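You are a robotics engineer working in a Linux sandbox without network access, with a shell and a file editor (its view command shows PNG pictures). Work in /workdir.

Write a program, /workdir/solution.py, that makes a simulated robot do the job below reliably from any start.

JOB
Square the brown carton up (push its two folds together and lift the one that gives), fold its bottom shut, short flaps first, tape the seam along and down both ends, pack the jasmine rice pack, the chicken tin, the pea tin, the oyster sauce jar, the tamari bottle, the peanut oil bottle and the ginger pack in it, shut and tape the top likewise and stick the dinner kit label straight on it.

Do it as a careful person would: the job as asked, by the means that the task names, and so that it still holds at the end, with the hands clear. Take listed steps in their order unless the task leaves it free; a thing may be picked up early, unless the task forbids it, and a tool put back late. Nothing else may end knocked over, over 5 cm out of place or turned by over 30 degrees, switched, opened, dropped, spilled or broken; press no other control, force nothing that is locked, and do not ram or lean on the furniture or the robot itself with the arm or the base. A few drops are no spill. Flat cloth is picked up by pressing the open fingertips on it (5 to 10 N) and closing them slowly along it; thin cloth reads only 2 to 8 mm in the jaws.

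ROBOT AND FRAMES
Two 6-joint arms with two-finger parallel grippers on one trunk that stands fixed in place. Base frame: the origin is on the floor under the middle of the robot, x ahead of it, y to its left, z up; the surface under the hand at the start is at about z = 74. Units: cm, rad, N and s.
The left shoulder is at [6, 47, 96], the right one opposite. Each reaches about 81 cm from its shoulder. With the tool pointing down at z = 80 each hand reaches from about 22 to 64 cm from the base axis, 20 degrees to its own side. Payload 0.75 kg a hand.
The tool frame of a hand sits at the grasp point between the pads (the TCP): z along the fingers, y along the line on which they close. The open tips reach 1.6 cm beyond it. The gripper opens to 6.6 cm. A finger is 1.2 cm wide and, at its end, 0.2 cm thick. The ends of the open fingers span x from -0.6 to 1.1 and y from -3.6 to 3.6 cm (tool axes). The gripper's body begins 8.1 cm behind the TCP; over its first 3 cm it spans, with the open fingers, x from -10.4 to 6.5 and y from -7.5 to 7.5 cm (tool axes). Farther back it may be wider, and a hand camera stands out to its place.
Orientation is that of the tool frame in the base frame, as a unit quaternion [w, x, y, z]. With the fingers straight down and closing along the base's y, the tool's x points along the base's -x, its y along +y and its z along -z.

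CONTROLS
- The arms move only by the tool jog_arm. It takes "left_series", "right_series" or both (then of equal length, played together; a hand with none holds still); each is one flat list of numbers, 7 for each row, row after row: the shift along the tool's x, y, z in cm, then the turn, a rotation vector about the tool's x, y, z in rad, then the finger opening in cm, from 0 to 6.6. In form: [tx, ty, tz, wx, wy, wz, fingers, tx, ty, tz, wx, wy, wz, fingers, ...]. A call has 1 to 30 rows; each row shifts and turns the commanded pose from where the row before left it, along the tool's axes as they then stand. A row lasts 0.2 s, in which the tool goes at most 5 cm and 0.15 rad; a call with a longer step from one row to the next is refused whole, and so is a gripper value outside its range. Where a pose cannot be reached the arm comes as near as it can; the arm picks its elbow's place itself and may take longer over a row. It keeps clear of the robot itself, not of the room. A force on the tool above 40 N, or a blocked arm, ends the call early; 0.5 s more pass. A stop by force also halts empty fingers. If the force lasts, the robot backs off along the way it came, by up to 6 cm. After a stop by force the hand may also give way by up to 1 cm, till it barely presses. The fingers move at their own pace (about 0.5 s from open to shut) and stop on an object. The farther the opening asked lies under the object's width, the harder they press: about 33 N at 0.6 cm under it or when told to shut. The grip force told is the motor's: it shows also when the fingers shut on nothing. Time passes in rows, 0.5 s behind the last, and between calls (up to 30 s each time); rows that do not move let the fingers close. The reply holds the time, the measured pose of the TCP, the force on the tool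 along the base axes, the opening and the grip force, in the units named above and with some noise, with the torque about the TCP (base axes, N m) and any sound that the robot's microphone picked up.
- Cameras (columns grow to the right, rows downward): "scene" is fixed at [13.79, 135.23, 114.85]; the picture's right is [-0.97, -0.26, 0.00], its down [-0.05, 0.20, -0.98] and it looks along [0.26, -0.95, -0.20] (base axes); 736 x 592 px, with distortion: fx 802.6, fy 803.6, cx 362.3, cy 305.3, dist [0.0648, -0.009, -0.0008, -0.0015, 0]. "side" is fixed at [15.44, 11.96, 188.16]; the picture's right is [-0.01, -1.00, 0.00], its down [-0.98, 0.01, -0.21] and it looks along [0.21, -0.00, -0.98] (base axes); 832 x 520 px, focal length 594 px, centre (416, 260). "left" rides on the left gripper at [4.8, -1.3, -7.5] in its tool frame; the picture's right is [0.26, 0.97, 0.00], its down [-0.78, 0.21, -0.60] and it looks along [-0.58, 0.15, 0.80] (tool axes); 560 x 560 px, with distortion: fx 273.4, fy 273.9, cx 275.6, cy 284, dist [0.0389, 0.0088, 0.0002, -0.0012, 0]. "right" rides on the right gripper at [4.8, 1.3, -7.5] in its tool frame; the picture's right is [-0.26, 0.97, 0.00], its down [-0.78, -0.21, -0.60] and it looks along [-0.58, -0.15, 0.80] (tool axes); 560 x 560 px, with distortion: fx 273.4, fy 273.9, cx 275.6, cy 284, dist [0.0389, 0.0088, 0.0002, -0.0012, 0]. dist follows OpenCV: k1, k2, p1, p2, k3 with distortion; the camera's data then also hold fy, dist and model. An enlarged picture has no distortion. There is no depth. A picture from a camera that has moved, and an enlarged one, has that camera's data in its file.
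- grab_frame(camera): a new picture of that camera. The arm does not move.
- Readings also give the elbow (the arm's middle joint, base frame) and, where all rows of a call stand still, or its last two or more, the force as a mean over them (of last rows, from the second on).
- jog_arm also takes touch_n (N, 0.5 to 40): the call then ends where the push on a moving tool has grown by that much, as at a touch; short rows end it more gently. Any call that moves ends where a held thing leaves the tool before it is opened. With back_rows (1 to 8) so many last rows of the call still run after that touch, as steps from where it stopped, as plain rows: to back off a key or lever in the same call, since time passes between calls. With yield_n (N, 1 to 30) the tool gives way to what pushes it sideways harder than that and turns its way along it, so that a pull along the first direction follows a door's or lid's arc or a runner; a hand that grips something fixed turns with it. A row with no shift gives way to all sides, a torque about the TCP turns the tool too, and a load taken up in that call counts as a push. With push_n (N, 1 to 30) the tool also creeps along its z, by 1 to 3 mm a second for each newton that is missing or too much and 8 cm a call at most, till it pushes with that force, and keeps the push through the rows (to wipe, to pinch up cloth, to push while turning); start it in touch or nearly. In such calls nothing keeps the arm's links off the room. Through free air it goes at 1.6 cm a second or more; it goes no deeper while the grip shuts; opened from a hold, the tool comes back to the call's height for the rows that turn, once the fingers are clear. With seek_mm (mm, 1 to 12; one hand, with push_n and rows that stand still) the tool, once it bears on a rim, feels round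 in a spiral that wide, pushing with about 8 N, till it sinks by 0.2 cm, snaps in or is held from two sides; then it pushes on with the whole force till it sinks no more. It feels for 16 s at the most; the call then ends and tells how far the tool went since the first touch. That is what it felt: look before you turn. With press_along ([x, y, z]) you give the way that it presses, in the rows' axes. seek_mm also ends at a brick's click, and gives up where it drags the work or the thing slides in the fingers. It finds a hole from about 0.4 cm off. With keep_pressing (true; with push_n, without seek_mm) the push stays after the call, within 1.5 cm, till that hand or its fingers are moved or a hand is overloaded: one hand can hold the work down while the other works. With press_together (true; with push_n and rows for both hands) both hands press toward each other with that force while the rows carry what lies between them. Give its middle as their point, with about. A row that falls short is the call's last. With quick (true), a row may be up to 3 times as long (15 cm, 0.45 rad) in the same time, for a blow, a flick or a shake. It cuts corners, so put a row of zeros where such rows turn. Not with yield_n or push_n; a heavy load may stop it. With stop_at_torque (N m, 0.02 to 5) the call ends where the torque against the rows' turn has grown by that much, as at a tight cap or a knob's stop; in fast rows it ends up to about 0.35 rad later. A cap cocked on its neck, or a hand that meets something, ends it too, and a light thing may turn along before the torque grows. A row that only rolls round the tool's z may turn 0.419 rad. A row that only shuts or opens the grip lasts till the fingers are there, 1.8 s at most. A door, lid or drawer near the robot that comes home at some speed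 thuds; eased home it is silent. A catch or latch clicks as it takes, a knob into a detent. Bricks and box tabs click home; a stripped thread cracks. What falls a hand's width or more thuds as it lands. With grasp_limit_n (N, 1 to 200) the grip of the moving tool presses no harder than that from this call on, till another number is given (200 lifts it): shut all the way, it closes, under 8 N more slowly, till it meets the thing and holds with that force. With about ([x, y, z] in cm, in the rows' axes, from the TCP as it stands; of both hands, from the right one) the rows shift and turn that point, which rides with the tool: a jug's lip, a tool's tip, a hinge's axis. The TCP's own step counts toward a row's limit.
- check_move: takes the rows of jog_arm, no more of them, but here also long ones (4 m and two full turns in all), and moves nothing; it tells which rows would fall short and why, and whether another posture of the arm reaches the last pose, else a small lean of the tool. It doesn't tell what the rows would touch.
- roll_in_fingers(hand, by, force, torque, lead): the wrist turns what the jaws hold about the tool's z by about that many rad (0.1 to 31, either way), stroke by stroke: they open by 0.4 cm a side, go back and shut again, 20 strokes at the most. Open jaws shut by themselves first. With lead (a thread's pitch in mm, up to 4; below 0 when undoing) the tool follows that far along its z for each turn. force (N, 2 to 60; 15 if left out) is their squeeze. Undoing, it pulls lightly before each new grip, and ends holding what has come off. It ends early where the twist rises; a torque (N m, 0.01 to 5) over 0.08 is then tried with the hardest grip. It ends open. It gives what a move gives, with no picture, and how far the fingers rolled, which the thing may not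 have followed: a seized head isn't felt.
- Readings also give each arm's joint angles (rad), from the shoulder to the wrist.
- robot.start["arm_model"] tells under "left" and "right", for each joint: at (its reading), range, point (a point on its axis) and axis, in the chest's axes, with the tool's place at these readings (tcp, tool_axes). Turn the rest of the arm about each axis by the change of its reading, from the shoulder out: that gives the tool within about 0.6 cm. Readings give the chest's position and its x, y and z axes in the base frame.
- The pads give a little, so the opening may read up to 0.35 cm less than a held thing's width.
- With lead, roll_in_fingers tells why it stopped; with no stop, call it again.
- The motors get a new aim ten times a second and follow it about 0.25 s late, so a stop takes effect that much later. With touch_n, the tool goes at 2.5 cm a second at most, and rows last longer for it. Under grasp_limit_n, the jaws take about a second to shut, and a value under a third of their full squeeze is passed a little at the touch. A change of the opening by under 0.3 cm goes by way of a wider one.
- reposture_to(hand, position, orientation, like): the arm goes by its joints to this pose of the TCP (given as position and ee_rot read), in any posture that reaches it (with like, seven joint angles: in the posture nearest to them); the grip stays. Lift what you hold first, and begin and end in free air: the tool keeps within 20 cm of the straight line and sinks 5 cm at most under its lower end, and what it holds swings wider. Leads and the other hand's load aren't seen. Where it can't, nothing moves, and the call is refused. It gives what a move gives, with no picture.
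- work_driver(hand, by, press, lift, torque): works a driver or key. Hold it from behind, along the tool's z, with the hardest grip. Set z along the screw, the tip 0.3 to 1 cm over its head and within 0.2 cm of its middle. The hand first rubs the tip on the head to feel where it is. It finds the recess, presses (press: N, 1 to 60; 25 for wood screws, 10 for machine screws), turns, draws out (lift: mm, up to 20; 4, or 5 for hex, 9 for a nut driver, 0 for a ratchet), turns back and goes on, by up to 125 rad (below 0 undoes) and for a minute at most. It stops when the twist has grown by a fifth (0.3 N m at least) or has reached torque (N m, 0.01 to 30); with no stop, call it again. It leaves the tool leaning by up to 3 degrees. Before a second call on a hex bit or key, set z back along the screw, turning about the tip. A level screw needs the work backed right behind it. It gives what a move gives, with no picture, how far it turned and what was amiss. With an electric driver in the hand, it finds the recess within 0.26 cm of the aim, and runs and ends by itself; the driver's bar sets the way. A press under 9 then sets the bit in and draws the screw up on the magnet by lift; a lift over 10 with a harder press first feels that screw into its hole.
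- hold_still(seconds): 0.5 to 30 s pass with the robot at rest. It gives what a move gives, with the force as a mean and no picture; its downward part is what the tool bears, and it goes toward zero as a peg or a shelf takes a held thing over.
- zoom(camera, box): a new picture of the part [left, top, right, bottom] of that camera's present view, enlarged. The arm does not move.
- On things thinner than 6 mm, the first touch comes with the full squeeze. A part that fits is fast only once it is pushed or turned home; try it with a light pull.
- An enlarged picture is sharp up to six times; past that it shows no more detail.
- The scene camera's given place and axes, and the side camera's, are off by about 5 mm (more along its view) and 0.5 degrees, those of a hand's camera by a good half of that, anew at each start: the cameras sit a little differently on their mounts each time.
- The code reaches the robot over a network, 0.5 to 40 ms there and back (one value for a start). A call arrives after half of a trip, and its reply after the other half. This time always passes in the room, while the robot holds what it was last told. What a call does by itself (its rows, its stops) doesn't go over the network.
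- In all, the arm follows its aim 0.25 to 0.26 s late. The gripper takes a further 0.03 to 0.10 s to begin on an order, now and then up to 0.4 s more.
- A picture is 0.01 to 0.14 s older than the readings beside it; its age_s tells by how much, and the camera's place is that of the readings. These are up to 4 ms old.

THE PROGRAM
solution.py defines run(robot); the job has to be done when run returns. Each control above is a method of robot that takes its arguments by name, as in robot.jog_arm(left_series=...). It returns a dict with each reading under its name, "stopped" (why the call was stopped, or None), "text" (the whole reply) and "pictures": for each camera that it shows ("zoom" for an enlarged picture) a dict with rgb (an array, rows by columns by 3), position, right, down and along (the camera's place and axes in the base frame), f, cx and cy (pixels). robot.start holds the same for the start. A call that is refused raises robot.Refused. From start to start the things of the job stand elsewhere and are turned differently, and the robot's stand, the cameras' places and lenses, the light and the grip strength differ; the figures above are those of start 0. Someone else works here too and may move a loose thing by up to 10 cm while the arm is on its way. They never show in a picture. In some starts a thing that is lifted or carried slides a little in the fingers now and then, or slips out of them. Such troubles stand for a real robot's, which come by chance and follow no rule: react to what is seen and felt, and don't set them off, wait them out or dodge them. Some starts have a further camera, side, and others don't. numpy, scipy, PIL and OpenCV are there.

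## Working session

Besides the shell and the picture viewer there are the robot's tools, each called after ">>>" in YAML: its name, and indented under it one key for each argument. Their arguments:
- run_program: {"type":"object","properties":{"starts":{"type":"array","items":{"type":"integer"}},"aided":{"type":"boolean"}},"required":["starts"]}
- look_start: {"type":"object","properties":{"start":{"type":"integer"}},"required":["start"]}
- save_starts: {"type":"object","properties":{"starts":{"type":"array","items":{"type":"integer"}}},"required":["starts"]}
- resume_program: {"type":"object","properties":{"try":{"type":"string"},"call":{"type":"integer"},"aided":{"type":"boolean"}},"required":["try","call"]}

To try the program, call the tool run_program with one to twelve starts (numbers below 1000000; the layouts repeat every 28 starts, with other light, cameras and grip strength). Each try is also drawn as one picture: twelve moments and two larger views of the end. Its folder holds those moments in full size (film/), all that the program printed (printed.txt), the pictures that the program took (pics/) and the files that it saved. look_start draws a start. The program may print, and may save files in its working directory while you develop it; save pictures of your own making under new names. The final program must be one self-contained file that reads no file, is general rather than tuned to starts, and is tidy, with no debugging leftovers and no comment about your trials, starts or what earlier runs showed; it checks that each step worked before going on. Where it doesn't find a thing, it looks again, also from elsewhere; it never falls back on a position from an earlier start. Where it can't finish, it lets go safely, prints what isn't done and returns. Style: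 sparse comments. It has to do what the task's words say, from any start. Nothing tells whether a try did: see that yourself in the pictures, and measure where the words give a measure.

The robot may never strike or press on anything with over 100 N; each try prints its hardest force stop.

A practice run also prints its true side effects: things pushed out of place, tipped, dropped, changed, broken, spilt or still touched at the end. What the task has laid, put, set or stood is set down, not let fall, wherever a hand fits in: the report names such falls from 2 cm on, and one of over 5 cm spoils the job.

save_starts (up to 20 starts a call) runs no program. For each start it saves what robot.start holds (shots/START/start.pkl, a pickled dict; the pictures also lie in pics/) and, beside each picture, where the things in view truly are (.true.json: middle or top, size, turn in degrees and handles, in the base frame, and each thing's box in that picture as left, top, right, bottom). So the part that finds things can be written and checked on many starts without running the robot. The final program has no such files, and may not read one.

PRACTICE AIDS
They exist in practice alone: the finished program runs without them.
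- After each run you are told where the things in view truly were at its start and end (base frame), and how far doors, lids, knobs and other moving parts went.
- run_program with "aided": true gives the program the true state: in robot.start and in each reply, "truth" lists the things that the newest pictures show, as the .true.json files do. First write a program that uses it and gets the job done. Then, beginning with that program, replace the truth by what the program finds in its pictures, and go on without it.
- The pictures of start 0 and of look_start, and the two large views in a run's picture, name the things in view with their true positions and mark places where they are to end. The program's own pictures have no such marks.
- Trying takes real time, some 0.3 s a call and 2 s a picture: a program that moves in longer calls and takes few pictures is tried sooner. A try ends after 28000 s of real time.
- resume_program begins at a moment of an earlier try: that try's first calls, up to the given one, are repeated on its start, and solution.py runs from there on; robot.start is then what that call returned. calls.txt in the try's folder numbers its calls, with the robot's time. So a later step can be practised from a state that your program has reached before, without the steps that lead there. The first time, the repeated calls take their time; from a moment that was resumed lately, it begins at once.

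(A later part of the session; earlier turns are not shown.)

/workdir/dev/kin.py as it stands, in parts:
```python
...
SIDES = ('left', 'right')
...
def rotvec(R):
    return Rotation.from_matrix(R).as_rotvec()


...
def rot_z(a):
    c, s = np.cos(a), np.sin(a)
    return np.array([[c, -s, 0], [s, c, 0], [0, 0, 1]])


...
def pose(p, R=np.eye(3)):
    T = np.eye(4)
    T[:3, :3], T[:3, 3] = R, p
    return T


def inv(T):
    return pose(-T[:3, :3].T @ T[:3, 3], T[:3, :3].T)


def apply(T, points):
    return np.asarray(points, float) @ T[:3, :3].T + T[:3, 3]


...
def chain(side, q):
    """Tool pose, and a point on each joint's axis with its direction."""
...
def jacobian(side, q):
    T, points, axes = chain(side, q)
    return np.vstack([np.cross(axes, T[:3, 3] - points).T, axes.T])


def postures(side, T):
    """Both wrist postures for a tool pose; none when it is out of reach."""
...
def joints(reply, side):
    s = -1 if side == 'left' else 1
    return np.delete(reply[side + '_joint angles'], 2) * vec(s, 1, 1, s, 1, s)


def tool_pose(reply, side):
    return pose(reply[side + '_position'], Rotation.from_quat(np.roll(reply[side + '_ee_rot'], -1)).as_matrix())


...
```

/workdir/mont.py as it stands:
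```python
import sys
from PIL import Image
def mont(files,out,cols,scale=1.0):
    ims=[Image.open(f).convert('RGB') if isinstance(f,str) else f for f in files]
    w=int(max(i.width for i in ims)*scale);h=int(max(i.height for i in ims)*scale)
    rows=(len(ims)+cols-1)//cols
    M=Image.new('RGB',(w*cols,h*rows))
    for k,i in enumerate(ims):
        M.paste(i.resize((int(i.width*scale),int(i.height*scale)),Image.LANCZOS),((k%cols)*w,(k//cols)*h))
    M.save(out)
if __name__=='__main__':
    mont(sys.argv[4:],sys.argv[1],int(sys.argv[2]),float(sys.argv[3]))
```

>>> run_program:
  starts: [10,11,24,26]
  aided: true

```text
start 10: the program ran to its end; ended at 39 s after 46 calls; force stops 0; side effects: none; picture: runs/005_start10/film.png
truly, at the start (base frame, cm): brown carton middle [44.7, 3.0, 74.2], turned -90.0 degrees; jasmine rice pack middle [62.7, 18.1, 78.4], turned -31.0 degrees; brown carton inside top [39.7, 3.0, 82.3], turned -90.0 degrees; chicken tin middle [58.6, 41.3, 77.0], turned 8.0 degrees; pea tin middle [43.4, 34.5, 77.7], turned 139.0 degrees; oyster sauce jar middle [31.7, 31.9, 77.3], turned 37.0 degrees; tamari bottle middle [50.6, 19.4, 78.5], turned -114.0 degrees; peanut oil bottle middle [65.8, 39.4, 78.0], turned -88.0 degrees; ginger pack middle [44.0, 19.7, 77.0], turned -24.0 degrees; dinner kit label middle [66.7, -36.0, 81.5], turned -90.0 degrees; brown carton back bottom flap middle [35.1, -13.0, 75.1], turned to 0.0 degrees (shut 90.0, open 0.0); brown carton front bottom flap middle [35.1, 3.0, 74.2], turned to 0.0 degrees (shut 90.0, open 0.0); brown carton left bottom flap middle [35.5, 6.0, 74.8], turned to 0.0 degrees (shut 90.0, open 0.0); brown carton back wall middle [44.7, -13.0, 75.1],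 turned to 178.0 degrees (shut 90.0, open 0.0); brown carton left wall middle [44.7, 6.0, 74.8], turned to 2.0 degrees (shut 90.0, open 0.0); brown carton back top flap middle [54.3, -13.0, 75.1], turned to 0.0 degrees (shut 90.0, open 0.0)
truly, at the end (base frame, cm): brown carton middle [44.7, 3.0, 74.2], turned -90.0 degrees; jasmine rice pack middle [62.7, 18.1, 78.4], turned -31.0 degrees; brown carton inside top [39.7, 3.0, 82.3], turned -90.0 degrees; chicken tin middle [58.6, 41.3, 77.0], turned 8.0 degrees; pea tin middle [43.4, 34.5, 77.7], turned 139.0 degrees; oyster sauce jar middle [31.7, 31.9, 77.3], turned 37.0 degrees; tamari bottle middle [50.6, 19.4, 78.5], turned -114.0 degrees; peanut oil bottle middle [65.8, 39.4, 78.0], turned -88.0 degrees; ginger pack middle [44.0, 19.7, 77.0], turned -24.0 degrees; dinner kit label middle [66.7, -36.0, 81.5], turned -90.0 degrees; brown carton back bottom flap middle [35.1, -13.0, 75.1], turned to 0.0 degrees (shut 90.0, open 0.0); brown carton back wall middle [44.7, -13.0, 75.1], turned to 178.0 degrees (shut 90.0, open 0.0); brown carton front bottom flap middle [35.1, 3.0, 74.2], turned to 0.0 degrees (shut 90.0, open 0.0); brown carton left bottom flap middle [35.5, 6.0, 74.8], turned to 0.0 degrees (shut 90.0, open 0.0); brown carton back top flap middle [54.3, -13.0, 75.1], turned to 0.0 degrees (shut 90.0, open 0.0); brown carton left wall middle [44.7, 6.0, 74.8], turned to 2.0 degrees (shut 90.0, open 0.0)
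truly, parts that move: brown carton back bottom flap turns from 90 (shut) to 0 (open) degrees: 0 at the start, 0 to 0 on the way, 0 at the end; brown carton front bottom flap turns from 90 (shut) to 0 (open) degrees: 0 at the start, 0 to 0 on the way, 0 at the end; brown carton left bottom flap turns from 90 (shut) to 0 (open) degrees: 0 at the start, 0 to 0 on the way, 0 at the end; brown carton back wall turns from 90 (shut) to 0 (open) degrees: 178 at the start, 178 to 178 on the way, 178 at the end; brown carton left wall turns from 90 (shut) to 0 (open) degrees: 2 at the start, 2 to 2 on the way, 2 at the end; brown carton back top flap turns from 90 (shut) to 0 (open) degrees: 0 at the start, 0 to 0 on the way, 0 at the end; brown carton left top flap turns from 90 (shut) to 0 (open) degrees: 0 at the start, 0 to 0 on the way, 0 at the end; brown carton front top flap turns from 90 (shut) to 0 (open) degrees: 0 at the start, 0 to 0 on the way, 0 at the end
taken ['stopped', 'text', 'taken', 'truth', 'pictures']
1797947055.4774444 1797947121.6628265

start 11: the program ran to its end; ended at 39 s after 46 calls; force stops 0; side effects: none; picture: runs/005_start11/film.png
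truly, at the start (base frame, cm): brown carton middle [44.7, 3.0, 74.2], turned -90.0 degrees; jasmine rice pack middle [63.1, 40.1, 78.4], turned 44.0 degrees; brown carton inside top [39.7, 3.0, 82.3], turned -90.0 degrees; chicken tin middle [67.0, 31.3, 77.0], turned -23.0 degrees; pea tin middle [49.8, 39.2, 77.7], turned -85.0 degrees; oyster sauce jar middle [44.4, 18.0, 77.3], turned 44.0 degrees; tamari bottle middle [32.7, 41.6, 78.5], turned -122.0 degrees; peanut oil bottle middle [66.8, 15.3, 78.0], turned 63.0 degrees; ginger pack middle [28.3, 33.0, 77.0], turned -78.0 degrees; dinner kit label middle [66.7, -36.0, 81.5], turned -90.0 degrees; brown carton back bottom flap middle [35.1, -13.0, 75.1], turned to 0.0 degrees (shut 90.0, open 0.0); brown carton front bottom flap middle [35.1, 3.0, 74.2], turned to 0.0 degrees (shut 90.0, open 0.0); brown carton back wall middle [44.7, -13.0, 75.1], turned to 178.0 degrees (shut 90.0, open 0.0); brown carton left bottom flap middle [35.5, 6.0, 74.8], turned to 0.0 degrees (shut 90.0, open 0.0); brown carton left wall middle [44.7, 6.0, 74.8], turned to 2.0 degrees (shut 90.0, open 0.0); brown carton back top flap middle [54.3, -13.0, 75.1], turned to 0.0 degrees (shut 90.0, open 0.0)
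truly, at the end (base frame, cm): brown carton middle [44.7, 3.0, 74.2], turned -90.0 degrees; jasmine rice pack middle [63.1, 40.1, 78.4], turned 44.0 degrees; brown carton inside top [39.7, 3.0, 82.3], turned -90.0 degrees; chicken tin middle [67.0, 31.3, 77.0], turned -23.0 degrees; pea tin middle [49.8, 39.2, 77.7], turned -85.0 degrees; oyster sauce jar middle [44.4, 18.0, 77.3], turned 44.0 degrees; tamari bottle middle [32.7, 41.6, 78.5], turned -122.0 degrees; peanut oil bottle middle [66.8, 15.3, 78.0], turned 63.0 degrees; ginger pack middle [28.3, 33.0, 77.0], turned -78.0 degrees; dinner kit label middle [66.7, -36.0, 81.5], turned -90.0 degrees; brown carton back bottom flap middle [35.1, -13.0, 75.1], turned to 0.0 degrees (shut 90.0, open 0.0); brown carton back wall middle [44.7, -13.0, 75.1], turned to 178.0 degrees (shut 90.0, open 0.0); brown carton front bottom flap middle [35.1, 3.0, 74.2], turned to 0.0 degrees (shut 90.0, open 0.0); brown carton left bottom flap middle [35.5, 6.0, 74.8], turned to 0.0 degrees (shut 90.0, open 0.0); brown carton back top flap middle [54.3, -13.0, 75.1], turned to 0.0 degrees (shut 90.0, open 0.0); brown carton left wall middle [44.7, 6.0, 74.8], turned to 2.0 degrees (shut 90.0, open 0.0)
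truly, parts that move: brown carton back bottom flap turns from 90 (shut) to 0 (open) degrees: 0 at the start, 0 to 0 on the way, 0 at the end; brown carton front bottom flap turns from 90 (shut) to 0 (open) degrees: 0 at the start, 0 to 0 on the way, 0 at the end; brown carton back wall turns from 90 (shut) to 0 (open) degrees: 178 at the start, 178 to 178 on the way, 178 at the end; brown carton left bottom flap turns from 90 (shut) to 0 (open) degrees: 0 at the start, 0 to 0 on the way, 0 at the end; brown carton left wall turns from 90 (shut) to 0 (open) degrees: 2 at the start, 2 to 2 on the way, 2 at the end; brown carton back top flap turns from 90 (shut) to 0 (open) degrees: 0 at the start, 0 to 0 on the way, 0 at the end; brown carton left top flap turns from 90 (shut) to 0 (open) degrees: 0 at the start, 0 to 0 on the way, 0 at the end; brown carton front top flap turns from 90 (shut) to 0 (open) degrees: 0 at the start, 0 to 0 on the way, 0 at the end
taken ['stopped', 'text', 'taken', 'truth', 'pictures']
1797947055.6806805 1797947127.7481387

start 24: the program ran to its end; ended at 40 s after 46 calls; force stops 0; side effects: none; picture: runs/005_start24/film.png
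truly, at the start (base frame, cm): brown carton middle [44.7, 3.0, 74.2], turned -90.0 degrees; jasmine rice pack middle [65.9, 10.6, 78.4], turned 143.0 degrees; brown carton inside top [39.7, 3.0, 82.3], turned -90.0 degrees; chicken tin middle [31.7, 22.5, 77.0], turned 116.0 degrees; pea tin middle [49.5, 39.2, 77.7], turned -28.0 degrees; oyster sauce jar middle [66.8, 38.3, 77.3], turned -179.0 degrees; tamari bottle middle [57.2, 27.5, 78.5], turned 33.0 degrees; peanut oil bottle middle [42.8, 20.2, 78.0], turned 15.0 degrees; ginger pack middle [33.3, 42.4, 77.0], turned 4.0 degrees; dinner kit label middle [66.7, -36.0, 81.5], turned -90.0 degrees; brown carton back bottom flap middle [35.1, -13.0, 75.1], turned to 0.0 degrees (shut 90.0, open 0.0); brown carton front bottom flap middle [35.1, 3.0, 74.2], turned to 0.0 degrees (shut 90.0, open 0.0); brown carton left bottom flap middle [35.5, 6.0, 74.8], turned to 0.0 degrees (shut 90.0, open 0.0); brown carton right bottom flap middle [35.5, -16.0, 74.5], turned to -0.0 degrees (shut 90.0, open 0.0); brown carton back wall middle [44.7, -13.0, 75.1], turned to 178.0 degrees (shut 90.0, open 0.0); brown carton left wall middle [44.7, 6.0, 74.8], turned to 2.0 degrees (shut 90.0, open 0.0)
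truly, at the end (base frame, cm): brown carton middle [44.7, 3.0, 74.2], turned -90.0 degrees; jasmine rice pack middle [65.9, 10.6, 78.4], turned 143.0 degrees; brown carton inside top [39.7, 3.0, 82.3], turned -90.0 degrees; chicken tin middle [31.7, 22.5, 77.0], turned 116.0 degrees; pea tin middle [49.5, 39.2, 77.7], turned -28.0 degrees; oyster sauce jar middle [66.8, 38.3, 77.3], turned -179.0 degrees; tamari bottle middle [57.2, 27.5, 78.5], turned 33.0 degrees; peanut oil bottle middle [42.8, 20.2, 78.0], turned 15.0 degrees; ginger pack middle [33.3, 42.4, 77.0], turned 4.0 degrees; dinner kit label middle [66.7, -36.0, 81.5], turned -90.0 degrees; brown carton back bottom flap middle [35.1, -13.0, 75.1], turned to 0.0 degrees (shut 90.0, open 0.0); brown carton right bottom flap middle [35.5, -16.0, 74.5], turned to -0.0 degrees (shut 90.0, open 0.0); brown carton back wall middle [44.7, -13.0, 75.1], turned to 178.0 degrees (shut 90.0, open 0.0); brown carton front bottom flap middle [35.1, 3.0, 74.2], turned to 0.0 degrees (shut 90.0, open 0.0); brown carton left bottom flap middle [35.5, 6.0, 74.8], turned to 0.0 degrees (shut 90.0, open 0.0); brown carton back top flap middle [54.3, -13.0, 75.1], turned to 0.0 degrees (shut 90.0, open 0.0)
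truly, parts that move: brown carton back bottom flap turns from 90 (shut) to 0 (open) degrees: 0 at the start, 0 to 0 on the way, 0 at the end; brown carton front bottom flap turns from 90 (shut) to 0 (open) degrees: 0 at the start, 0 to 0 on the way, 0 at the end; brown carton left bottom flap turns from 90 (shut) to 0 (open) degrees: 0 at the start, 0 to 0 on the way, 0 at the end; brown carton right bottom flap turns from 90 (shut) to 0 (open) degrees: -0 at the start, -0 to -0 on the way, -0 at the end; brown carton back wall turns from 90 (shut) to 0 (open) degrees: 178 at the start, 178 to 178 on the way, 178 at the end; brown carton left wall turns from 90 (shut) to 0 (open) degrees: 2 at the start, 2 to 2 on the way, 2 at the end; brown carton left top flap turns from 90 (shut) to 0 (open) degrees: 0 at the start, 0 to 0 on the way, 0 at the end; brown carton front top flap turns from 90 (shut) to 0 (open) degrees: 0 at the start, 0 to 0 on the way, 0 at the end
taken ['stopped', 'text', 'taken', 'truth', 'pictures']
1797947054.5974538 1797947122.9862964

start 26: the program ran to its end; ended at 40 s after 46 calls; force stops 0; side effects: none; picture: runs/005_start26/film.png
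truly, at the start (base frame, cm): brown carton middle [44.7, 8.0, 74.2], turned -90.0 degrees; jasmine rice pack middle [31.3, 38.6, 78.4], turned 162.0 degrees; brown carton inside top [39.7, 8.0, 82.3], turned -90.0 degrees; chicken tin middle [53.1, 30.5, 77.0], turned 168.0 degrees; pea tin middle [63.1, 13.4, 77.7], turned 106.0 degrees; oyster sauce jar middle [35.6, 47.8, 77.3], turned -118.0 degrees; tamari bottle middle [61.1, 44.0, 78.5], turned 158.0 degrees; peanut oil bottle middle [52.9, 22.9, 78.0], turned 94.0 degrees; ginger pack middle [38.9, 40.2, 77.0], turned 29.0 degrees; dinner kit label middle [66.7, -31.0, 81.5], turned -90.0 degrees; brown carton back bottom flap middle [35.1, -8.0, 75.1], turned to 0.0 degrees (shut 90.0, open 0.0); brown carton front bottom flap middle [35.1, 8.0, 74.2], turned to 0.0 degrees (shut 90.0, open 0.0); brown carton left bottom flap middle [35.5, 11.0, 74.8], turned to 0.0 degrees (shut 90.0, open 0.0); brown carton back wall middle [44.7, -8.0, 75.1], turned to 178.0 degrees (shut 90.0, open 0.0); brown carton left wall middle [44.7, 11.0, 74.8], turned to 2.0 degrees (shut 90.0, open 0.0); brown carton back top flap middle [54.3, -8.0, 75.1], turned to 0.0 degrees (shut 90.0, open 0.0)
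truly, at the end (base frame, cm): brown carton middle [44.7, 8.0, 74.2], turned -90.0 degrees; jasmine rice pack middle [31.3, 38.6, 78.4], turned 162.0 degrees; brown carton inside top [39.7, 8.0, 82.3], turned -90.0 degrees; chicken tin middle [53.1, 30.5, 77.0], turned 168.0 degrees; pea tin middle [63.1, 13.4, 77.7], turned 106.0 degrees; oyster sauce jar middle [35.6, 47.8, 77.3], turned -118.0 degrees; tamari bottle middle [61.1, 44.0, 78.5], turned 158.0 degrees; peanut oil bottle middle [52.9, 22.9, 78.0], turned 94.0 degrees; ginger pack middle [38.9, 40.2, 77.0], turned 29.0 degrees; dinner kit label middle [66.7, -31.0, 81.5], turned -90.0 degrees; brown carton back bottom flap middle [35.1, -8.0, 75.1], turned to 0.0 degrees (shut 90.0, open 0.0); brown carton back wall middle [44.7, -8.0, 75.1], turned to 178.0 degrees (shut 90.0, open 0.0); red tape gun middle [46.1, -33.6, 76.9], turned 10.0 degrees; brown carton back top flap middle [54.3, -8.0, 75.1], turned to 0.0 degrees (shut 90.0, open 0.0); brown carton front bottom flap middle [35.1, 8.0, 74.2], turned to 0.0 degrees (shut 90.0, open 0.0); brown carton left bottom flap middle [35.5, 11.0, 74.8], turned to 0.0 degrees (shut 90.0, open 0.0)
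truly, parts that move: brown carton back bottom flap turns from 90 (shut) to 0 (open) degrees: 0 at the start, 0 to 0 on the way, 0 at the end; brown carton front bottom flap turns from 90 (shut) to 0 (open) degrees: 0 at the start, 0 to 0 on the way, 0 at the end; brown carton left bottom flap turns from 90 (shut) to 0 (open) degrees: 0 at the start, 0 to 0 on the way, 0 at the end; brown carton back wall turns from 90 (shut) to 0 (open) degrees: 178 at the start, 178 to 178 on the way, 178 at the end; brown carton left wall turns from 90 (shut) to 0 (open) degrees: 2 at the start, 2 to 2 on the way, 2 at the end; brown carton back top flap turns from 90 (shut) to 0 (open) degrees: 0 at the start, 0 to 0 on the way, 0 at the end; brown carton left top flap turns from 90 (shut) to 0 (open) degrees: 0 at the start, 0 to 0 on the way, 0 at the end; brown carton front top flap turns from 90 (shut) to 0 (open) degrees: 0 at the start, 0 to 0 on the way, 0 at the end
taken ['stopped', 'text', 'taken', 'truth', 'pictures']
1797947055.2437866 1797947121.3153183
```

```bash
cd /workdir/dev; cat > truecam.py <<'E'
from kin import *
import cv2
from scipy.optimize import least_squares
def campose(p):
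    R=np.column_stack([p['right'],p['down'],p['along']]); U,_,V=np.linalg.svd(R)
    return pose(p['position'],U@V)
def project(p,C,P):
    c=apply(inv(C),P); x=c[...,0]/c[...,2]; y=c[...,1]/c[...,2]
    k1,k2,p1,p2,k3=p.get('dist',np.zeros(5)); r=x*x+y*y; g=1+k1*r+k2*r*r
    return np.stack([p['cx']+p['f']*(x*g+2*p1*x*y+p2*(r+2*x*x)),p['cy']+p.get('fy',p['f'])*(y*g+p1*(r+2*y*y)+2*p2*x*y)],-1)
def model(t):
    n=t['name']
    if 'size' not in t or 'centre' not in t or t.get('tilt',0)>1: return None
    s=np.array(t['size'])/2
    if n in('jasmine rice pack','ginger pack','dinner kit label'):
        P=np.array([[a,b,c] for a in(-1,1) for b in(-1,1) for c in(-1,1)])*s
    elif n in('chicken tin','pea tin'):
        a=np.linspace(0,6.283,24); P=np.array([[np.cos(u),np.sin(u),c] for u in a for c in(-1,1)])*s
    else: return None
    return P@rot_z(np.radians(t['yaw'])).T+t['centre']
E
cat > a1.py <<'E'
import pickle,sys
from truecam import *
np.set_printoptions(precision=2,suppress=True,linewidth=160)
log,shots=pickle.load(open('../runs/005_start26/data.pkl','rb'))
for c,p,t,l in shots[-2:]:
    print([ (x['name'],x.get('box')) for x in t][:4])
seen=set()
for c,p,t,l in shots:
    for x in t:
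        if ('gun' in x['name'] or 'top flap' in x['name']) and x['name'] not in seen: print(x); seen.add(x['name'])
# stiffness
for side in SIDES:
    A=[];B=[]
    for s in (10,11,24,26):
        log,shots=pickle.load(open(f'../runs/005_start{s}/data.pkl','rb'))
        a=[];b=[]
        for r,cmd in log[2:]:
            q=joints(r,side); qc=postures(side,cmd[side])[0]
            J=jacobian(side,q); J[:3]/=100
            a.append(J.T@np.r_[r[side+'_contact_force'],r[side+'_wrist_torque']]); b.append(qc-q)
        a=np.array(a);b=np.array(b)
        k=(a*b).sum(0)/(a*a).sum(0); print(side,s,'mrad/Nm',k*1e3,'rms',b.std(0)*1e3,'res',(b-a*k).std(0)*1e3,'mean',(b-a*k).mean(0)*1e3)
E
python3 a1.py; ls ../runs/005_start26/pics | head -14; cd ..;  python3 mont.py v/a.jpg 4 .8 $(ls runs/005_start26/pics/*t.png | sed -n 3,14p)
```

```text
[('brown carton', None), ('jasmine rice pack', None), ('brown carton inside', None), ('chicken tin', None)]
[('brown carton', None), ('jasmine rice pack', None), ('brown carton inside', None), ('chicken tin', None)]
{'name': 'brown carton left top flap', 'centre': [53.9, 11.0, 74.8], 'handles': [[57.2, 11.0, 74.8]], 'moves': 'turns', 'axis': [0.0, 1.0, -0.03], 'pivot': [49.9, 11.0, 74.8], 'now': 0.0, 'shut_open': [90.0, 0.0]}
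{'name': 'brown carton front top flap', 'centre': [54.3, 8.0, 74.2], 'handles': [[57.6, 8.0, 74.2]], 'moves': 'turns', 'axis': [0.0, -1.0, 0.0], 'pivot': [50.3, 8.0, 74.2], 'now': 0.0, 'shut_open': [90.0, 0.0]}
{'name': 'red tape gun', 'centre': [46.1, -33.6, 76.9], 'size': [30.7, 12.5, 5.8], 'yaw': 10.0, 'tilt': 0, 'foot_top_z': [74.0, 79.8], 'handles': [[37.2, -36.9, 76.9]]}
{'name': 'brown carton back top flap', 'centre': [54.3, -8.0, 75.1], 'handles': [[57.6, -8.0, 75.1]], 'moves': 'turns', 'axis': [0.0, 1.0, 0.0], 'pivot': [50.3, -8.0, 75.1], 'now': 0.0, 'shut_open': [90.0, 0.0]}
{'name': 'brown carton right top flap', 'centre': [53.9, -11.0, 74.5], 'handles': [[57.2, -11.0, 74.5]], 'moves': 'turns', 'axis': [0.0, -1.0, 0.03], 'pivot': [49.9, -11.0, 74.5], 'now': -0.0, 'shut_open': [90.0, 0.0]}
left 10 mrad/Nm [ -2.81  -1.66  -4.25   0.58   2.88 -18.88] rms [ 5.52 14.58 13.02  7.47  7.93  7.38] res [ 4.92 14.73  6.31  7.47  6.61  7.32] mean [  0.08 -13.12  -6.13  -0.03  -2.04  -1.81]
left 11 mrad/Nm [ -2.08   1.41  -4.09  -4.79   2.93 -88.43] rms [ 8.31 11.81 12.18  5.24  9.25 10.01] res [ 8.18 11.51  5.73  5.    8.19  9.4 ] mean [  1.79 -16.6   -5.45  -0.08   1.3   -0.2 ]
left 24 mrad/Nm [-2.12  0.65 -3.65 -3.38  2.16 48.22] rms [ 7.3  11.38 13.04  9.7   9.62  9.38] res [ 7.13 11.28  9.12  9.64  9.11  9.22] mean [  0.96 -12.01  -7.36  -0.43  -0.23  -2.07]
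left 26 mrad/Nm [ -3.89  -3.72  -4.92  -7.35   2.89 -57.93] rms [ 6.5  14.46 12.43  7.42  7.85  9.42] res [ 6.02 15.02  4.45  7.04  6.62  9.13] mean [  1.6  -11.87  -2.98  -0.99  -2.54   1.35]
right 10 mrad/Nm [ -1.28 -19.98  -4.32   1.75   1.23 -99.81] rms [ 5.75 13.5  10.42  5.89  7.42  6.19] res [ 5.64 15.11  5.31  5.78  7.2   4.96] mean [-1.1  -8.95 -3.63  3.73 -2.65  0.22]
right 11 mrad/Nm [ -0.55 -25.78  -3.77   0.93   1.93 -50.37] rms [ 2.96 15.33  9.66  6.4   7.74  6.53] res [ 2.91 15.22  5.43  6.38  7.23  6.14] mean [ 1.46 -7.71 -5.64  4.69 -3.35  4.33]
right 24 mrad/Nm [ -0.98 -17.23  -5.66  -2.33   1.85 -75.74] rms [ 6.33 18.2  14.23  7.05 10.51  7.87] res [ 6.26 19.73  6.59  7.17 10.12  7.01] mean [ 0.6  -9.62 -2.55  4.91 -3.83  2.4 ]
right 26 mrad/Nm [ -3.05 -14.47  -4.66   2.32   2.22 -81.64] rms [ 5.66 17.13 12.99  7.86  8.14  8.83] res [ 4.64 18.05  5.47  7.78  7.26  7.92] mean [  1.82 -11.4   -3.62   4.41  -5.48   4.58]
000_left.json
000_left.png
000_right.json
000_right.png
000_scene.json
000_scene.png
000_side.json
000_side.png
003_side.json
003_side.png
004_scene.json
004_scene.png
006_left.json
006_left.png
```

View /workdir/v/a.jpg

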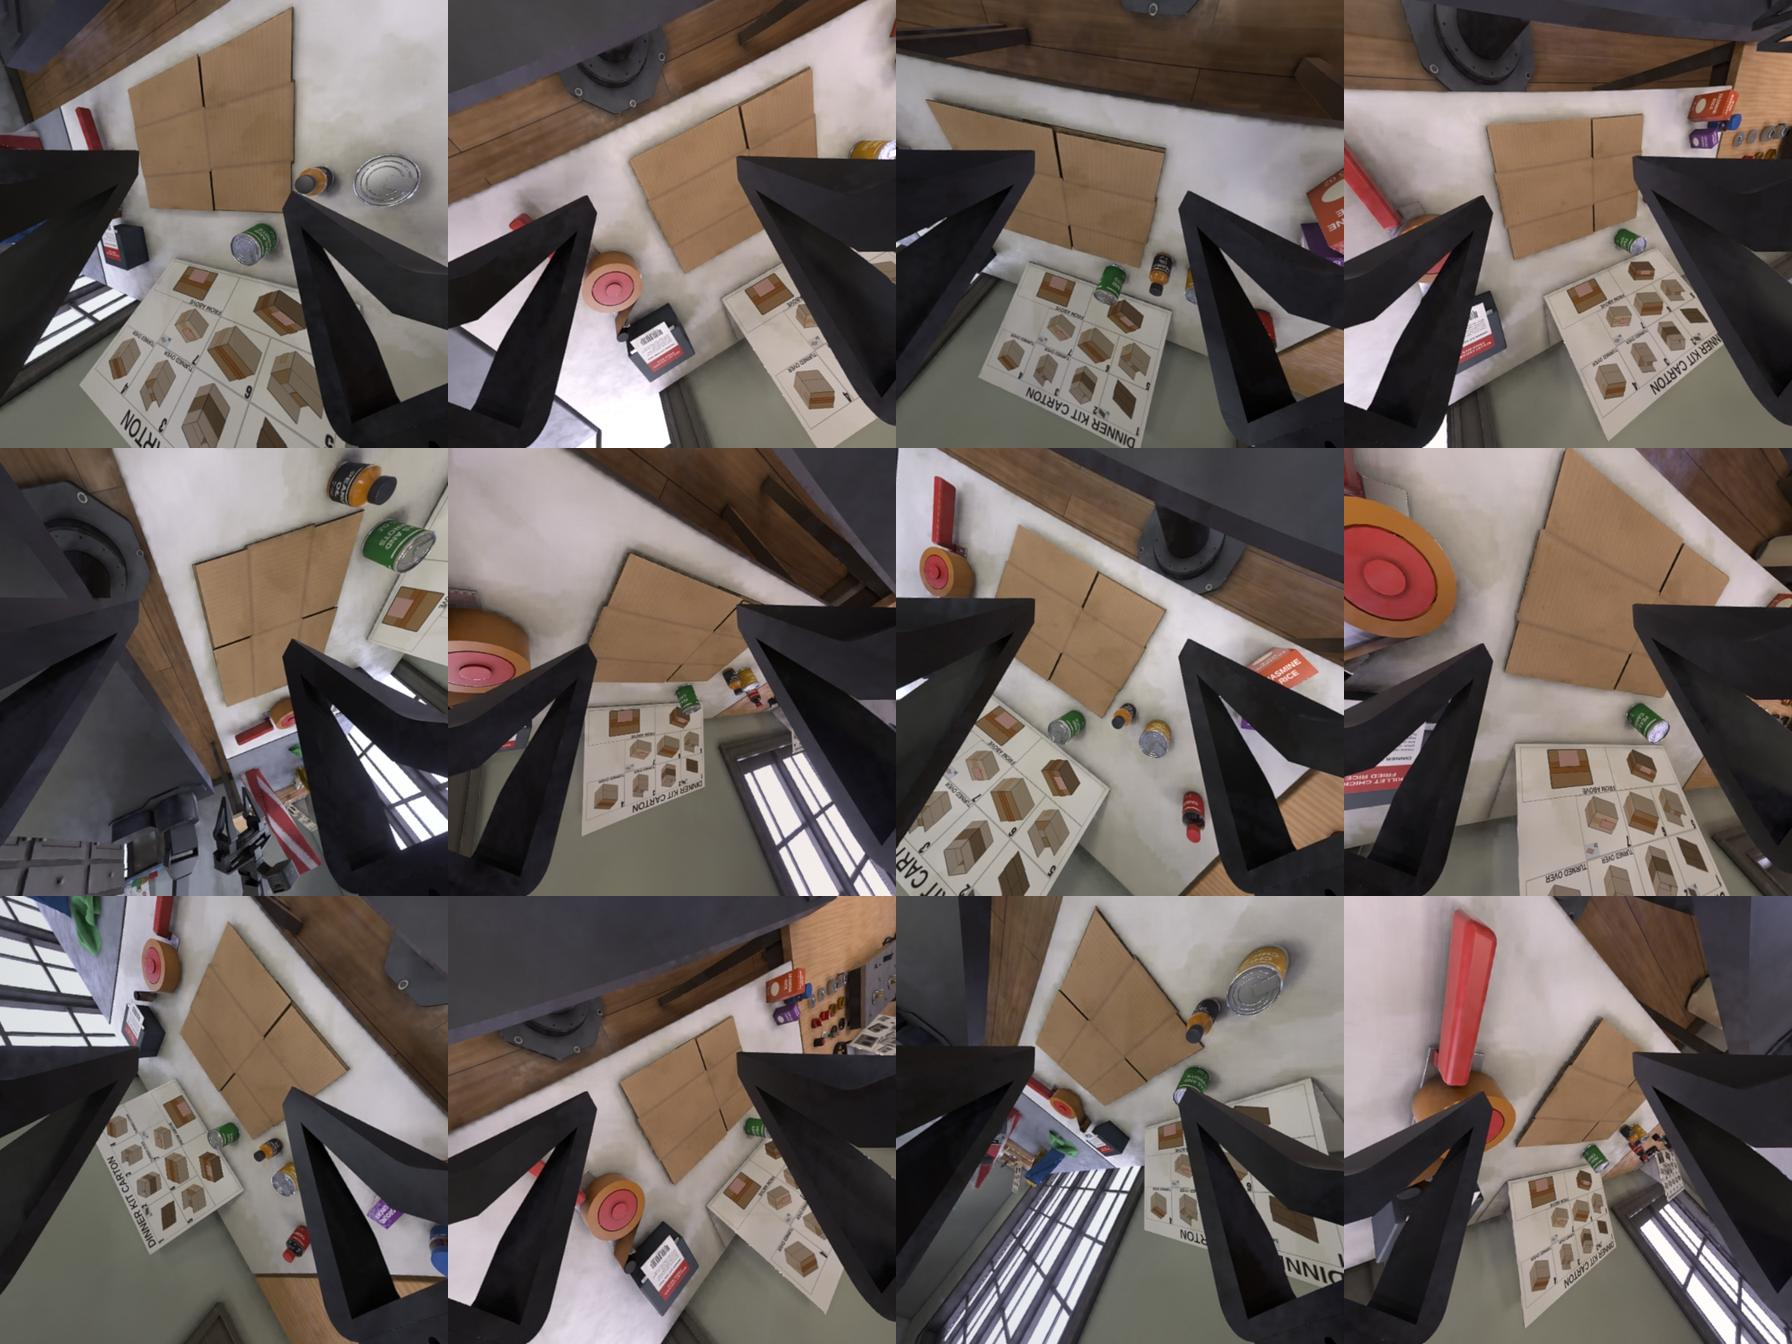

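```bash
cd /workdir/dev; cat > a1.py <<'E'
import pickle,sys
from truecam import *
np.set_printoptions(precision=2,suppress=True,linewidth=160)
side='right'
log,shots=pickle.load(open(f'../runs/005_start24/data.pkl','rb'))
for r,cmd in log[1:]:
    q=joints(r,side); qc=postures(side,cmd[side])[0]
    J=jacobian(side,q); J[:3]/=100
    T=tool_pose(r,side)
    print(T[:3,3]-cmd[side][:3,3],((qc-q)*1e3).round(),J.T@np.r_[r[side+'_contact_force'],r[side+'_wrist_torque']])
print(log[1][0]['text'][:100],log[1][0]['text'][-300:])
for side in SIDES:
  for s in (10,11,24,26):
    log,shots=pickle.load(open(f'../runs/005_start{s}/data.pkl','rb'))
    def f(x):
        o=[]
        for r,cmd in log[2:]:
            q=joints(r,side); qc=postures(side,pose(x[:3],rot(x[3:6]))@cmd[side])[0]
            J=jacobian(side,q); J[:3]/=100
            o.append((qc-q)*1e3+x[6:]*(J.T@np.r_[r[side+'_contact_force'],r[side+'_wrist_torque']]))
        return np.ravel(o)
    R=least_squares(f,np.zeros(12)); print(side,s,R.x[:3],R.x[3:6]*57,R.x[6:],R.fun.reshape(-1,6).std(0))
E
python3 a1.py
```

```text
[ 0.19  0.17 -1.02] [ -6. -33.   4.  10.  -7.  -4.] [-0.49  0.1  -2.66  0.28 -1.63  0.  ]
[ 0.16  0.14 -1.05] [ -6. -31.   2.   8.  -7.  -4.] [-0.58 -0.06 -2.59  0.26 -1.5   0.04]
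[-0.23 -0.09 -0.57] [ -2.   6. -24.   6.  10.  -2.] [ 1.2   0.24  2.52 -0.39  1.48  0.01]
[ 0.11 -0.04 -0.62] [  7. -30.   8.  -2. -12.   1.] [-0.88 -0.01 -2.18  0.05 -1.18  0.07]
[-0.22 -0.2  -0.87] [ -1.   0. -32.   7.  15.  10.] [ 1.3   1.29  3.37 -0.35  2.27 -0.01]
[ 0.73  0.25 -0.68] [-13. -41.  14.   9.  11.   2.] [-0.75  0.33 -1.64  0.42 -1.53 -0.02]
[-0.07 -0.04  0.12] [ -0.  -3.   6.   7. -12.  -7.] [ 0.79 -0.18  0.9   0.16  1.    0.03]
[-0.13 -0.07 -1.17] [ -3. -33.  -6.  12.   4.  -0.] [-0.11  1.45  0.98 -0.76 -0.88 -0.02]
[-0.31 -0.28 -0.42] [  5.   2. -18.   8.   2.  -5.] [ 1.26  0.07  2.29 -0.75  1.19  0.01]
[ 0.22 -0.15 -0.47] [  1. -31.   9.  13.  -7.   6.] [-1.4   0.17 -2.2   0.25 -1.22 -0.08]
[-0.2  -0.44 -0.46] [ 12.   4. -12. -13. -17.  21.] [-0.01  0.18  2.32 -0.3   1.34  0.02]
[-0.34  0.12 -0.34] [ -5.   1. -12.   7.   1.  -8.] [ 0.91  0.11  2.32 -0.56  1.14  0.03]
[ 0.16 -0.12 -0.82] [  4. -34.  12.  13. -12.   0.] [-1.53  0.47 -2.18  0.24 -1.5   0.01]
[-0.49 -0.47 -0.63] [  4.   2. -16.  -6. -11.  -0.] [ 0.04  0.86  3.16 -0.06  1.84  0.07]
[ 0.11 -0.13 -1.32] [  8. -38.   7.   5. -18.  14.] [-1.39  0.34 -2.43  0.24 -1.43 -0.08]
time: 3.4
left_position: [51.5, 25.87, 103.44]
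left_ee_rot: [-0.115, 0.241, 0.908, -0.324]
left_cont  5.7, 3.2]
right_wrist_torque: [-0.2, 0.15, 0.09]
right_finger_gap: 6.62
right_grip_force: 0.0
right_joint angles: [0.623, -0.134, 0.0, 1.77, 0.396, 1.419, 0.668]
right_elbow: [7.34, -45.69, 126.52]
chest position: [-0.01, -0.01, 96.02]
chest axes: [[1.0, 0.0, 0.0], [0.0, 1.0, 0.0], [0.0, 0.0, 1.0]]
left 10 [-1.39  0.79 -0.28] [ 0.44  0.77 -0.05] [ 0.44 -0.51  4.04 -2.63 -1.98 57.12] [ 4.25 14.22  6.96  4.92  6.43  6.56]
left 11 [-1.    0.68 -0.41] [ 0.41  0.59 -0.07] [-0.26 -3.5   4.13 -0.59 -3.   83.37] [ 6.95 10.8   5.56  5.18  7.72  9.01]
left 24 [-1.57  1.   -0.36] [ 0.51  0.8  -0.18] [-0.32 -2.78  3.36 -4.69 -1.09 28.68] [ 5.98 11.    9.23  7.37  9.11  8.76]
left 26 [-1.27  0.92 -0.3 ] [ 0.52  0.69 -0.07] [  1.03  -1.72   4.76   0.72  -2.   127.62] [ 5.33 13.7   4.89  6.35  6.65  8.46]
right 10 [-1.52 -1.16 -0.32] [-0.56  0.78  0.18] [  0.2    4.82   4.    -5.25  -0.77 101.33] [ 4.63 13.44  4.47  4.45  6.9   4.65]
right 11 [-1.56 -1.18 -0.31] [-0.52  0.77  0.2 ] [-0.58 17.2   3.18 -2.27 -1.01 86.38] [ 2.31 13.91  4.82  5.47  5.79  6.21]
right 24 [-1.86 -1.61 -0.44] [-0.75  0.97  0.25] [ -0.67   2.41   5.33  -4.29  -1.31 134.73] [ 4.23 18.01  5.19  4.33  8.64  2.65]
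right 26 [-1.63 -1.44 -0.38] [-0.62  0.82  0.31] [  1.29   5.15   4.45  -3.51  -1.51 187.33] [ 3.64 16.83  4.32  5.21  6.3   5.36]
```

```bash
cd /workdir/dev; cat > a2.py <<'E'
import pickle,sys
from truecam import *
from scipy.ndimage import map_coordinates
np.set_printoptions(precision=2,suppress=True,linewidth=180)
def flat_edges():
    # carton frame: x toward top flaps, y left; origin front wall centre on table
    E=[]
    def zt(y): return 1.22 if y<-5 else 1.22-.56*(y+5)/16
    def zb(y): return 0 if y>-11 else .56*(-11-y)/16
    for s in(-1,1):
        for y in np.arange(-26,10.1,1):
            if abs(y+5)<1 or abs(y+11)<1: continue
            E.append(([s*(13.55 if y<-5 else 13.2),y,zt(y)],[s*(13.55 if y>-11 else 13.2),y,zb(y)],[s,0,0]))
    for x in np.arange(-12.5,12.6,1):
        if abs(abs(x)-5.5)<.6: continue
        i=0 if abs(x)<5.5 else .3
        E.append(([x,11-i,zt(11)],[x,11-i,0],[0,1,0])); E.append(([x,-27+i,zt(-27)],[x,-27+i,zb(-27)],[0,-1,0]))
    return np.array(E)
E=flat_edges()
def fit(p,W,dbg=None):
    im=cv2.GaussianBlur(p['rgb'].astype(np.float32),(0,0),.7); s=im.sum(2)
    b=(im[...,0]-im[...,2])/(s+10)
    C0=campose(p); x=np.zeros(6)
    cam=lambda x:C0@pose(x[:3],rot(x[3:]))
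    A=apply(W,E[:,0]);B=apply(W,E[:,1]);N=E[:,2]@W[:3,:3].T;Tn=np.cross(N,Z)
    for rng in(40,30,20,12,8,5,4):
        C=cam(x); a=project(p,C,A); t=project(p,C,A+Tn*.1)-a; n=np.c_[t[:,1],-t[:,0]]; n/=np.linalg.norm(n,axis=1)[:,None]
        n*=np.sign(((project(p,C,A+N*.1)-a)*n).sum(1))[:,None]
        P=np.where((((project(p,C,B)-a)*n).sum(1)>0)[:,None],B,A); a=project(p,C,P)
        k=np.arange(-rng-4,rng+4.1,.5); S=a[:,None]+k[None,:,None]*n[:,None]
        pb=map_coordinates(b,[S[...,1],S[...,0]],order=1,cval=np.nan); ps=map_coordinates(s,[S[...,1],S[...,0]],order=1)
        g=(pb[:,6:-10]-pb[:,10:-6])*(ps[:,16:]>250)*(pb[:,:-16]-pb[:,16:]>.1); g=np.nan_to_num(g)
        j=g.argmax(1); ok=g.max(1)>.04; q=a+k[8:-8][j][:,None]*n
        f=lambda x:np.r_[((project(p,cam(x),P)-q)*n).sum(1)[ok],x[:3]/(.3 if rng>15 else 3)]
        R=least_squares(f,x,loss='cauchy',f_scale=rng/6); x=R.x
    if dbg is not None:
        o=p['rgb'].copy()
        for u in project(p,cam(x),P): cv2.circle(o,tuple(u.round().astype(int).tolist()),1,(0,255,0),-1)
        dbg.append(o)
    good=abs(R.fun[:-3])<1.2
    return cam(x),(P[ok][good],q[ok][good],n[ok][good]),R.fun[:-3][good].std()
if __name__=='__main__':
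  out={}
  for s in (10,11,24,26):
    log,shots=pickle.load(open(f'../runs/005_start{s}/data.pkl','rb'))
    t=shots[0][2][0]; W=pose([*t['centre'][:2],74],rot_z(np.radians(t['yaw']+90)))
    for side in SIDES:
        print(s,side)
        for c,p,t,l in shots:
            if c!=side: continue
            C,obs,e=fit(p,W); T=tool_pose(l[0],side); Tt=C@inv(campose(p))@T
            out.setdefault((s,side),[]).append((l[0],{k:v for k,v in p.items() if k!='rgb'},C,obs))
            if s==24: print(len(obs[0]),round(e,2),'tcp err',Tt[:3,3]-T[:3,3],'rot tool',np.degrees(rotvec(T[:3,:3].T@Tt[:3,:3])),'base',np.degrees(rotvec(Tt[:3,:3]@T[:3,:3].T)),(inv(T)@campose(p))[:3,3])
  pickle.dump(out,open('cal.pkl','wb'))
E
python3 a2.py
```

```text
10 left
10 right
11 left
11 right
24 left
109 0.29 tcp err [-0.14  0.49 -0.23] rot tool [ 0.69 -1.32 -3.71] base [0.28 1.44 3.72] [ 4.78 -1.37 -7.43]
93 0.35 tcp err [-0.25  0.05  0.27] rot tool [ 0.87 -0.58 -5.06] base [-1.8   1.28  4.67] [ 4.85 -1.37 -7.41]
100 0.27 tcp err [-0.18  0.02  0.4 ] rot tool [-0.77 -0.78 -4.88] base [-2.39  0.81  4.32] [ 4.78 -1.24 -7.45]
98 0.23 tcp err [0.03 0.43 0.17] rot tool [ 1.17 -0.3  -4.14] base [-0.04  1.75  3.94] [ 4.82 -1.37 -7.47]
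114 0.35 tcp err [-0.29  0.3   0.41] rot tool [ 0.99 -0.19 -4.83] base [-2.25  2.75  3.43] [ 4.9  -1.34 -7.41]
114 0.22 tcp err [ 0.22  0.58 -0.39] rot tool [-0.07 -1.58 -4.08] base [-0.8   1.65  3.98] [ 4.74 -1.32 -7.47]
103 0.33 tcp err [0.05 0.23 0.29] rot tool [ 0.74 -0.93 -4.44] base [-0.93  1.71  4.17] [ 4.79 -1.36 -7.41]
97 0.27 tcp err [0.05 0.51 0.3 ] rot tool [-0.41 -1.24 -4.4 ] base [-1.2   1.33  4.23] [ 4.79 -1.33 -7.45]
106 0.45 tcp err [0.03 0.52 0.06] rot tool [ 0.53 -1.13 -4.58] base [-1.1   2.12  4.1 ] [ 4.85 -1.36 -7.4 ]
43 0.39 tcp err [-20.6  -16.76   2.92] rot tool [-15.71  26.02  -4.3 ] base [ 15.22 -16.41  21.01] [ 4.75 -1.26 -7.48]
89 0.18 tcp err [-0.36  0.02  0.47] rot tool [ 0.63 -0.69 -4.55] base [-2.57  0.13  3.86] [ 4.73 -1.33 -7.47]
100 0.22 tcp err [ 0.31  0.39 -0.29] rot tool [-0.61 -1.28 -3.92] base [0.24 1.39 3.92] [ 4.78 -1.26 -7.47]
97 0.27 tcp err [ 0.36  0.88 -0.09] rot tool [ 0.01 -0.98 -4.11] base [0.49 2.49 3.39] [ 4.81 -1.34 -7.39]
95 0.26 tcp err [-0.06 -0.1   0.25] rot tool [-0.87 -0.61 -4.63] base [-2.55 -0.03  4.01] [ 4.78 -1.23 -7.48]
24 right
93 0.26 tcp err [ 0.8   0.2  -0.04] rot tool [-0.21  0.67  2.22] base [-0.05  1.42 -1.84] [ 4.85  1.3  -7.63]
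107 0.17 tcp err [ 0.6   0.15 -0.07] rot tool [-0.81  0.03  1.94] base [ 0.31  1.24 -1.67] [ 4.83  1.33 -7.62]
86 0.36 tcp err [ 0.51  0.23 -0.13] rot tool [-0.27 -0.4   2.13] base [ 0.83  0.88 -1.82] [ 4.78  1.29 -7.58]
92 0.46 tcp err [ 0.16  0.42 -0.18] rot tool [-0.5  -0.79  1.81] base [ 0.24  0.35 -1.99] [ 4.83  1.3  -7.58]
114 0.25 tcp err [0.9  0.1  0.09] rot tool [-0.76  0.15  1.92] base [ 0.41  1.5  -1.37] [ 4.93  1.34 -7.6 ]
108 0.23 tcp err [0.5  0.45 0.33] rot tool [-0.22 -1.15  2.44] base [ 0.78  1.15 -2.33] [ 4.79  1.34 -7.58]
115 0.23 tcp err [0.74 0.21 0.13] rot tool [-0.72 -0.85  1.97] base [ 0.63  1.09 -1.88] [ 4.82  1.42 -7.59]
99 0.28 tcp err [ 0.33  0.26 -0.01] rot tool [-0.49 -1.26  1.65] base [ 0.58  0.92 -1.83] [ 4.79  1.38 -7.6 ]
98 0.35 tcp err [0.9  0.09 0.15] rot tool [-0.82 -0.58  1.79] base [ 0.88  1.27 -1.34] [ 4.82  1.37 -7.6 ]
99 0.24 tcp err [ 0.54  0.1  -0.04] rot tool [ 0.26 -0.2   2.53] base [ 0.16  1.62 -1.96] [ 4.85  1.35 -7.58]
99 0.17 tcp err [0.11 0.45 0.29] rot tool [ 0.54 -1.39  2.21] base [ 1.17  1.12 -2.12] [ 4.75  1.25 -7.6 ]
85 0.16 tcp err [0.27 0.31 0.15] rot tool [ 0.07 -1.22  2.15] base [ 0.93  1.06 -2.03] [ 4.75  1.36 -7.58]
77 0.15 tcp err [-0.35  0.45 -0.42] rot tool [ 0.32 -0.47  2.79] base [ 1.43  0.94 -2.28] [ 4.8   1.19 -7.64]
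87 0.31 tcp err [ 0.79 -0.18 -0.22] rot tool [-0.37  0.02  2.41] base [ 0.37  1.56 -1.84] [ 4.86  1.35 -7.58]
26 left
26 right
```

```bash
cd /workdir/dev; cat > a3.py <<'E'
import pickle,sys
from truecam import *
np.set_printoptions(precision=2,suppress=True,linewidth=200)
D=pickle.load(open('cal.pkl','rb'))
def grav(side,q):
    T,P,A=chain(side,q)
    ms=[(0.8,(P[1]*.35+P[2]*.65),2),(0.75,(P[2]*.4+P[3]*.6),3),(1.0,P[3]+T[:3,2]*9+T[:3,0]*0.5,6)]
    t=np.zeros(6)
    for m,c,n in ms:
        for i in range(n): t[i]+=np.cross(c-P[i],-Z*m*9.81)@A[i]/100
    return t
for (s,side),V in D.items():
    V=[v for v in V if len(v[3][0])>70 and np.linalg.norm(v[2][:3,3]-v[1]['position'])<3]
    M=np.mean([inv(chain(side,joints(v[0],side))[0])@campose(v[1]) for v in V],0); U,_,Vt=np.linalg.svd(M[:3,:3]); M[:3,:3]=U@Vt
    Q=[postures(side,campose(v[1])@inv(M))[0] for v in V]; G=[grav(side,q) for q in Q]
    for name,sig in [('off',[3]*6+[1e-4]*6+[.3]*3+[.3]*3+[1e-4]*12),('sag',[3]*6+[1]*6+[.3]*6+[1e-4]*12),('play',[3]*6+[1]*6+[.3]*6+[1]*6+[1e-4]*6),('base',[3]*6+[1]*6+[.3]*6+[1]*6+[.5]*6)]:
        sig=np.array(sig)
        def cam(x,i):
            T=chain(side,Q[i]+np.radians(x[:6]+x[6:12]*G[i]+x[18:24]*np.tanh(G[i]/.03)))[0]@M@pose(x[12:15],rot(np.radians(x[15:18])))
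            S=pose(SHOULDER[side]); return S@pose(x[24:27],rot(np.radians(x[27:30])))@inv(S)@T
        def f(x):
            x=x*sig
            return np.concatenate([((project(v[1],cam(x,i),v[3][0])-v[3][1])*v[3][2]).sum(1) for i,v in enumerate(V)]+[x/sig])
        R=least_squares(f,np.zeros(30)); x=R.x*sig
        e=np.array([(cam(x,i)@inv(M))[:3,3]-(v[2]@inv(M))[:3,3] for i,v in enumerate(V)])
        print(s,side,name,len(V),'px %.2f'%R.fun[:-30].std(),'tcp',e.std(0),*(['off',x[:6],'sag',x[6:12],'mount',x[12:18],'play',x[18:24]] if name=='play' else []))
    #print(np.mean(G,0))
E
python3 a3.py
```

```text
10 left off 12 px 0.60 tcp [0.12 0.13 0.3 ]
10 left sag 12 px 0.55 tcp [0.12 0.18 0.34]
10 left play 12 px 0.53 tcp [0.12 0.17 0.33] off [-0.25 -0.02 -0.76  0.2   0.43  4.3 ] sag [0.   0.01 0.1  0.16 0.32 0.01] mount [ 0.29 -0.33 -0.06 -0.11 -0.17 -0.1 ] play [-0.   -0.   -0.08  0.07 -0.05  0.13]
10 left base 12 px 0.40 tcp [0.13 0.13 0.25]
10 right off 14 px 0.73 tcp [0.22 0.28 0.15]
10 right sag 14 px 0.56 tcp [0.21 0.21 0.12]
10 right play 14 px 0.56 tcp [0.22 0.21 0.12] off [ 0.94 -0.51  1.06 -1.75 -2.63 -0.18] sag [ 0.    0.09 -0.15  0.58  0.24 -0.09] mount [ 0.05  0.1  -0.47 -0.35  0.33  0.24] play [ 0.   -0.06  0.12 -0.18  0.01  0.16]
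10 right base 14 px 0.44 tcp [0.17 0.15 0.1 ]
11 left off 14 px 0.82 tcp [0.21 0.15 0.19]
11 left sag 14 px 0.69 tcp [0.17 0.14 0.21]
11 left play 14 px 0.68 tcp [0.16 0.13 0.21] off [-0.67  0.16  0.33  2.52  1.24 -3.94] sag [ 0.   -0.05 -0.12  0.09  0.66  0.87] mount [ 0.41  0.09  0.55  0.61 -0.04 -0.12] play [ 0.    0.02  0.04  0.11 -0.03 -0.04]
11 left base 14 px 0.55 tcp [0.17 0.14 0.17]
11 right off 14 px 0.88 tcp [0.24 0.3  0.2 ]
11 right sag 14 px 0.68 tcp [0.24 0.19 0.16]
11 right play 14 px 0.67 tcp [0.25 0.19 0.16] off [-0.04 -0.21  1.19  0.55 -0.18 -0.71] sag [-0.    0.09 -0.45  1.57  1.09 -0.31] mount [-0.04 -0.62 -0.06 -0.1   0.23  0.17] play [ 0.   -0.02  0.13 -0.36 -0.08  0.11]
11 right base 14 px 0.58 tcp [0.2  0.16 0.14]
24 left off 13 px 0.64 tcp [0.18 0.1  0.18]
24 left sag 13 px 0.54 tcp [0.18 0.16 0.18]
24 left play 13 px 0.54 tcp [0.18 0.16 0.18] off [ 0.12 -0.53  0.32 -0.58 -0.73 -4.12] sag [ 0.    0.07 -0.04  0.25  0.39  0.06] mount [ 0.33  0.06 -0.35 -0.12 -0.15 -0.2 ] play [-0.   -0.06  0.04 -0.01 -0.04 -0.05]
24 left base 13 px 0.39 tcp [0.1  0.11 0.21]
24 right off 14 px 0.47 tcp [0.15 0.11 0.12]
24 right sag 14 px 0.46 tcp [0.14 0.11 0.12]
24 right play 14 px 0.45 tcp [0.14 0.11 0.12] off [-0.43  0.48 -0.19  0.33  0.09  1.64] sag [-0.   -0.01  0.01 -0.08 -0.06  0.09] mount [ 0.3   0.34  0.27 -0.27 -0.15 -0.13] play [ 0.    0.05 -0.02 -0.55 -0.03  0.19]
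24 right base 14 px 0.37 tcp [0.15 0.12 0.12]
26 left off 13 px 0.56 tcp [0.18 0.11 0.21]
26 left sag 13 px 0.55 tcp [0.18 0.12 0.23]
26 left play 13 px 0.54 tcp [0.18 0.11 0.22] off [-0.05 -0.1  -0.12  0.37  0.36 -2.52] sag [-0.    0.    0.02 -0.01  0.24  0.21] mount [ 0.44  0.13  0.69 -0.26  0.01 -0.07] play [-0.   -0.01 -0.01  0.09 -0.04  0.02]
26 left base 13 px 0.42 tcp [0.15 0.1  0.19]
26 right off 14 px 0.69 tcp [0.22 0.11 0.13]
26 right sag 14 px 0.47 tcp [0.2  0.07 0.12]
26 right play 14 px 0.47 tcp [0.2  0.07 0.12] off [ 0.99 -0.6   0.97 -1.16 -1.91  1.9 ] sag [ 0.    0.09 -0.17  0.96  0.44 -0.09] mount [ 0.2  -0.1   0.48  0.04  0.25  0.19] play [-0.   -0.07  0.11  0.47 -0.01 -0.01]
26 right base 14 px 0.39 tcp [0.15 0.07 0.1 ]
```

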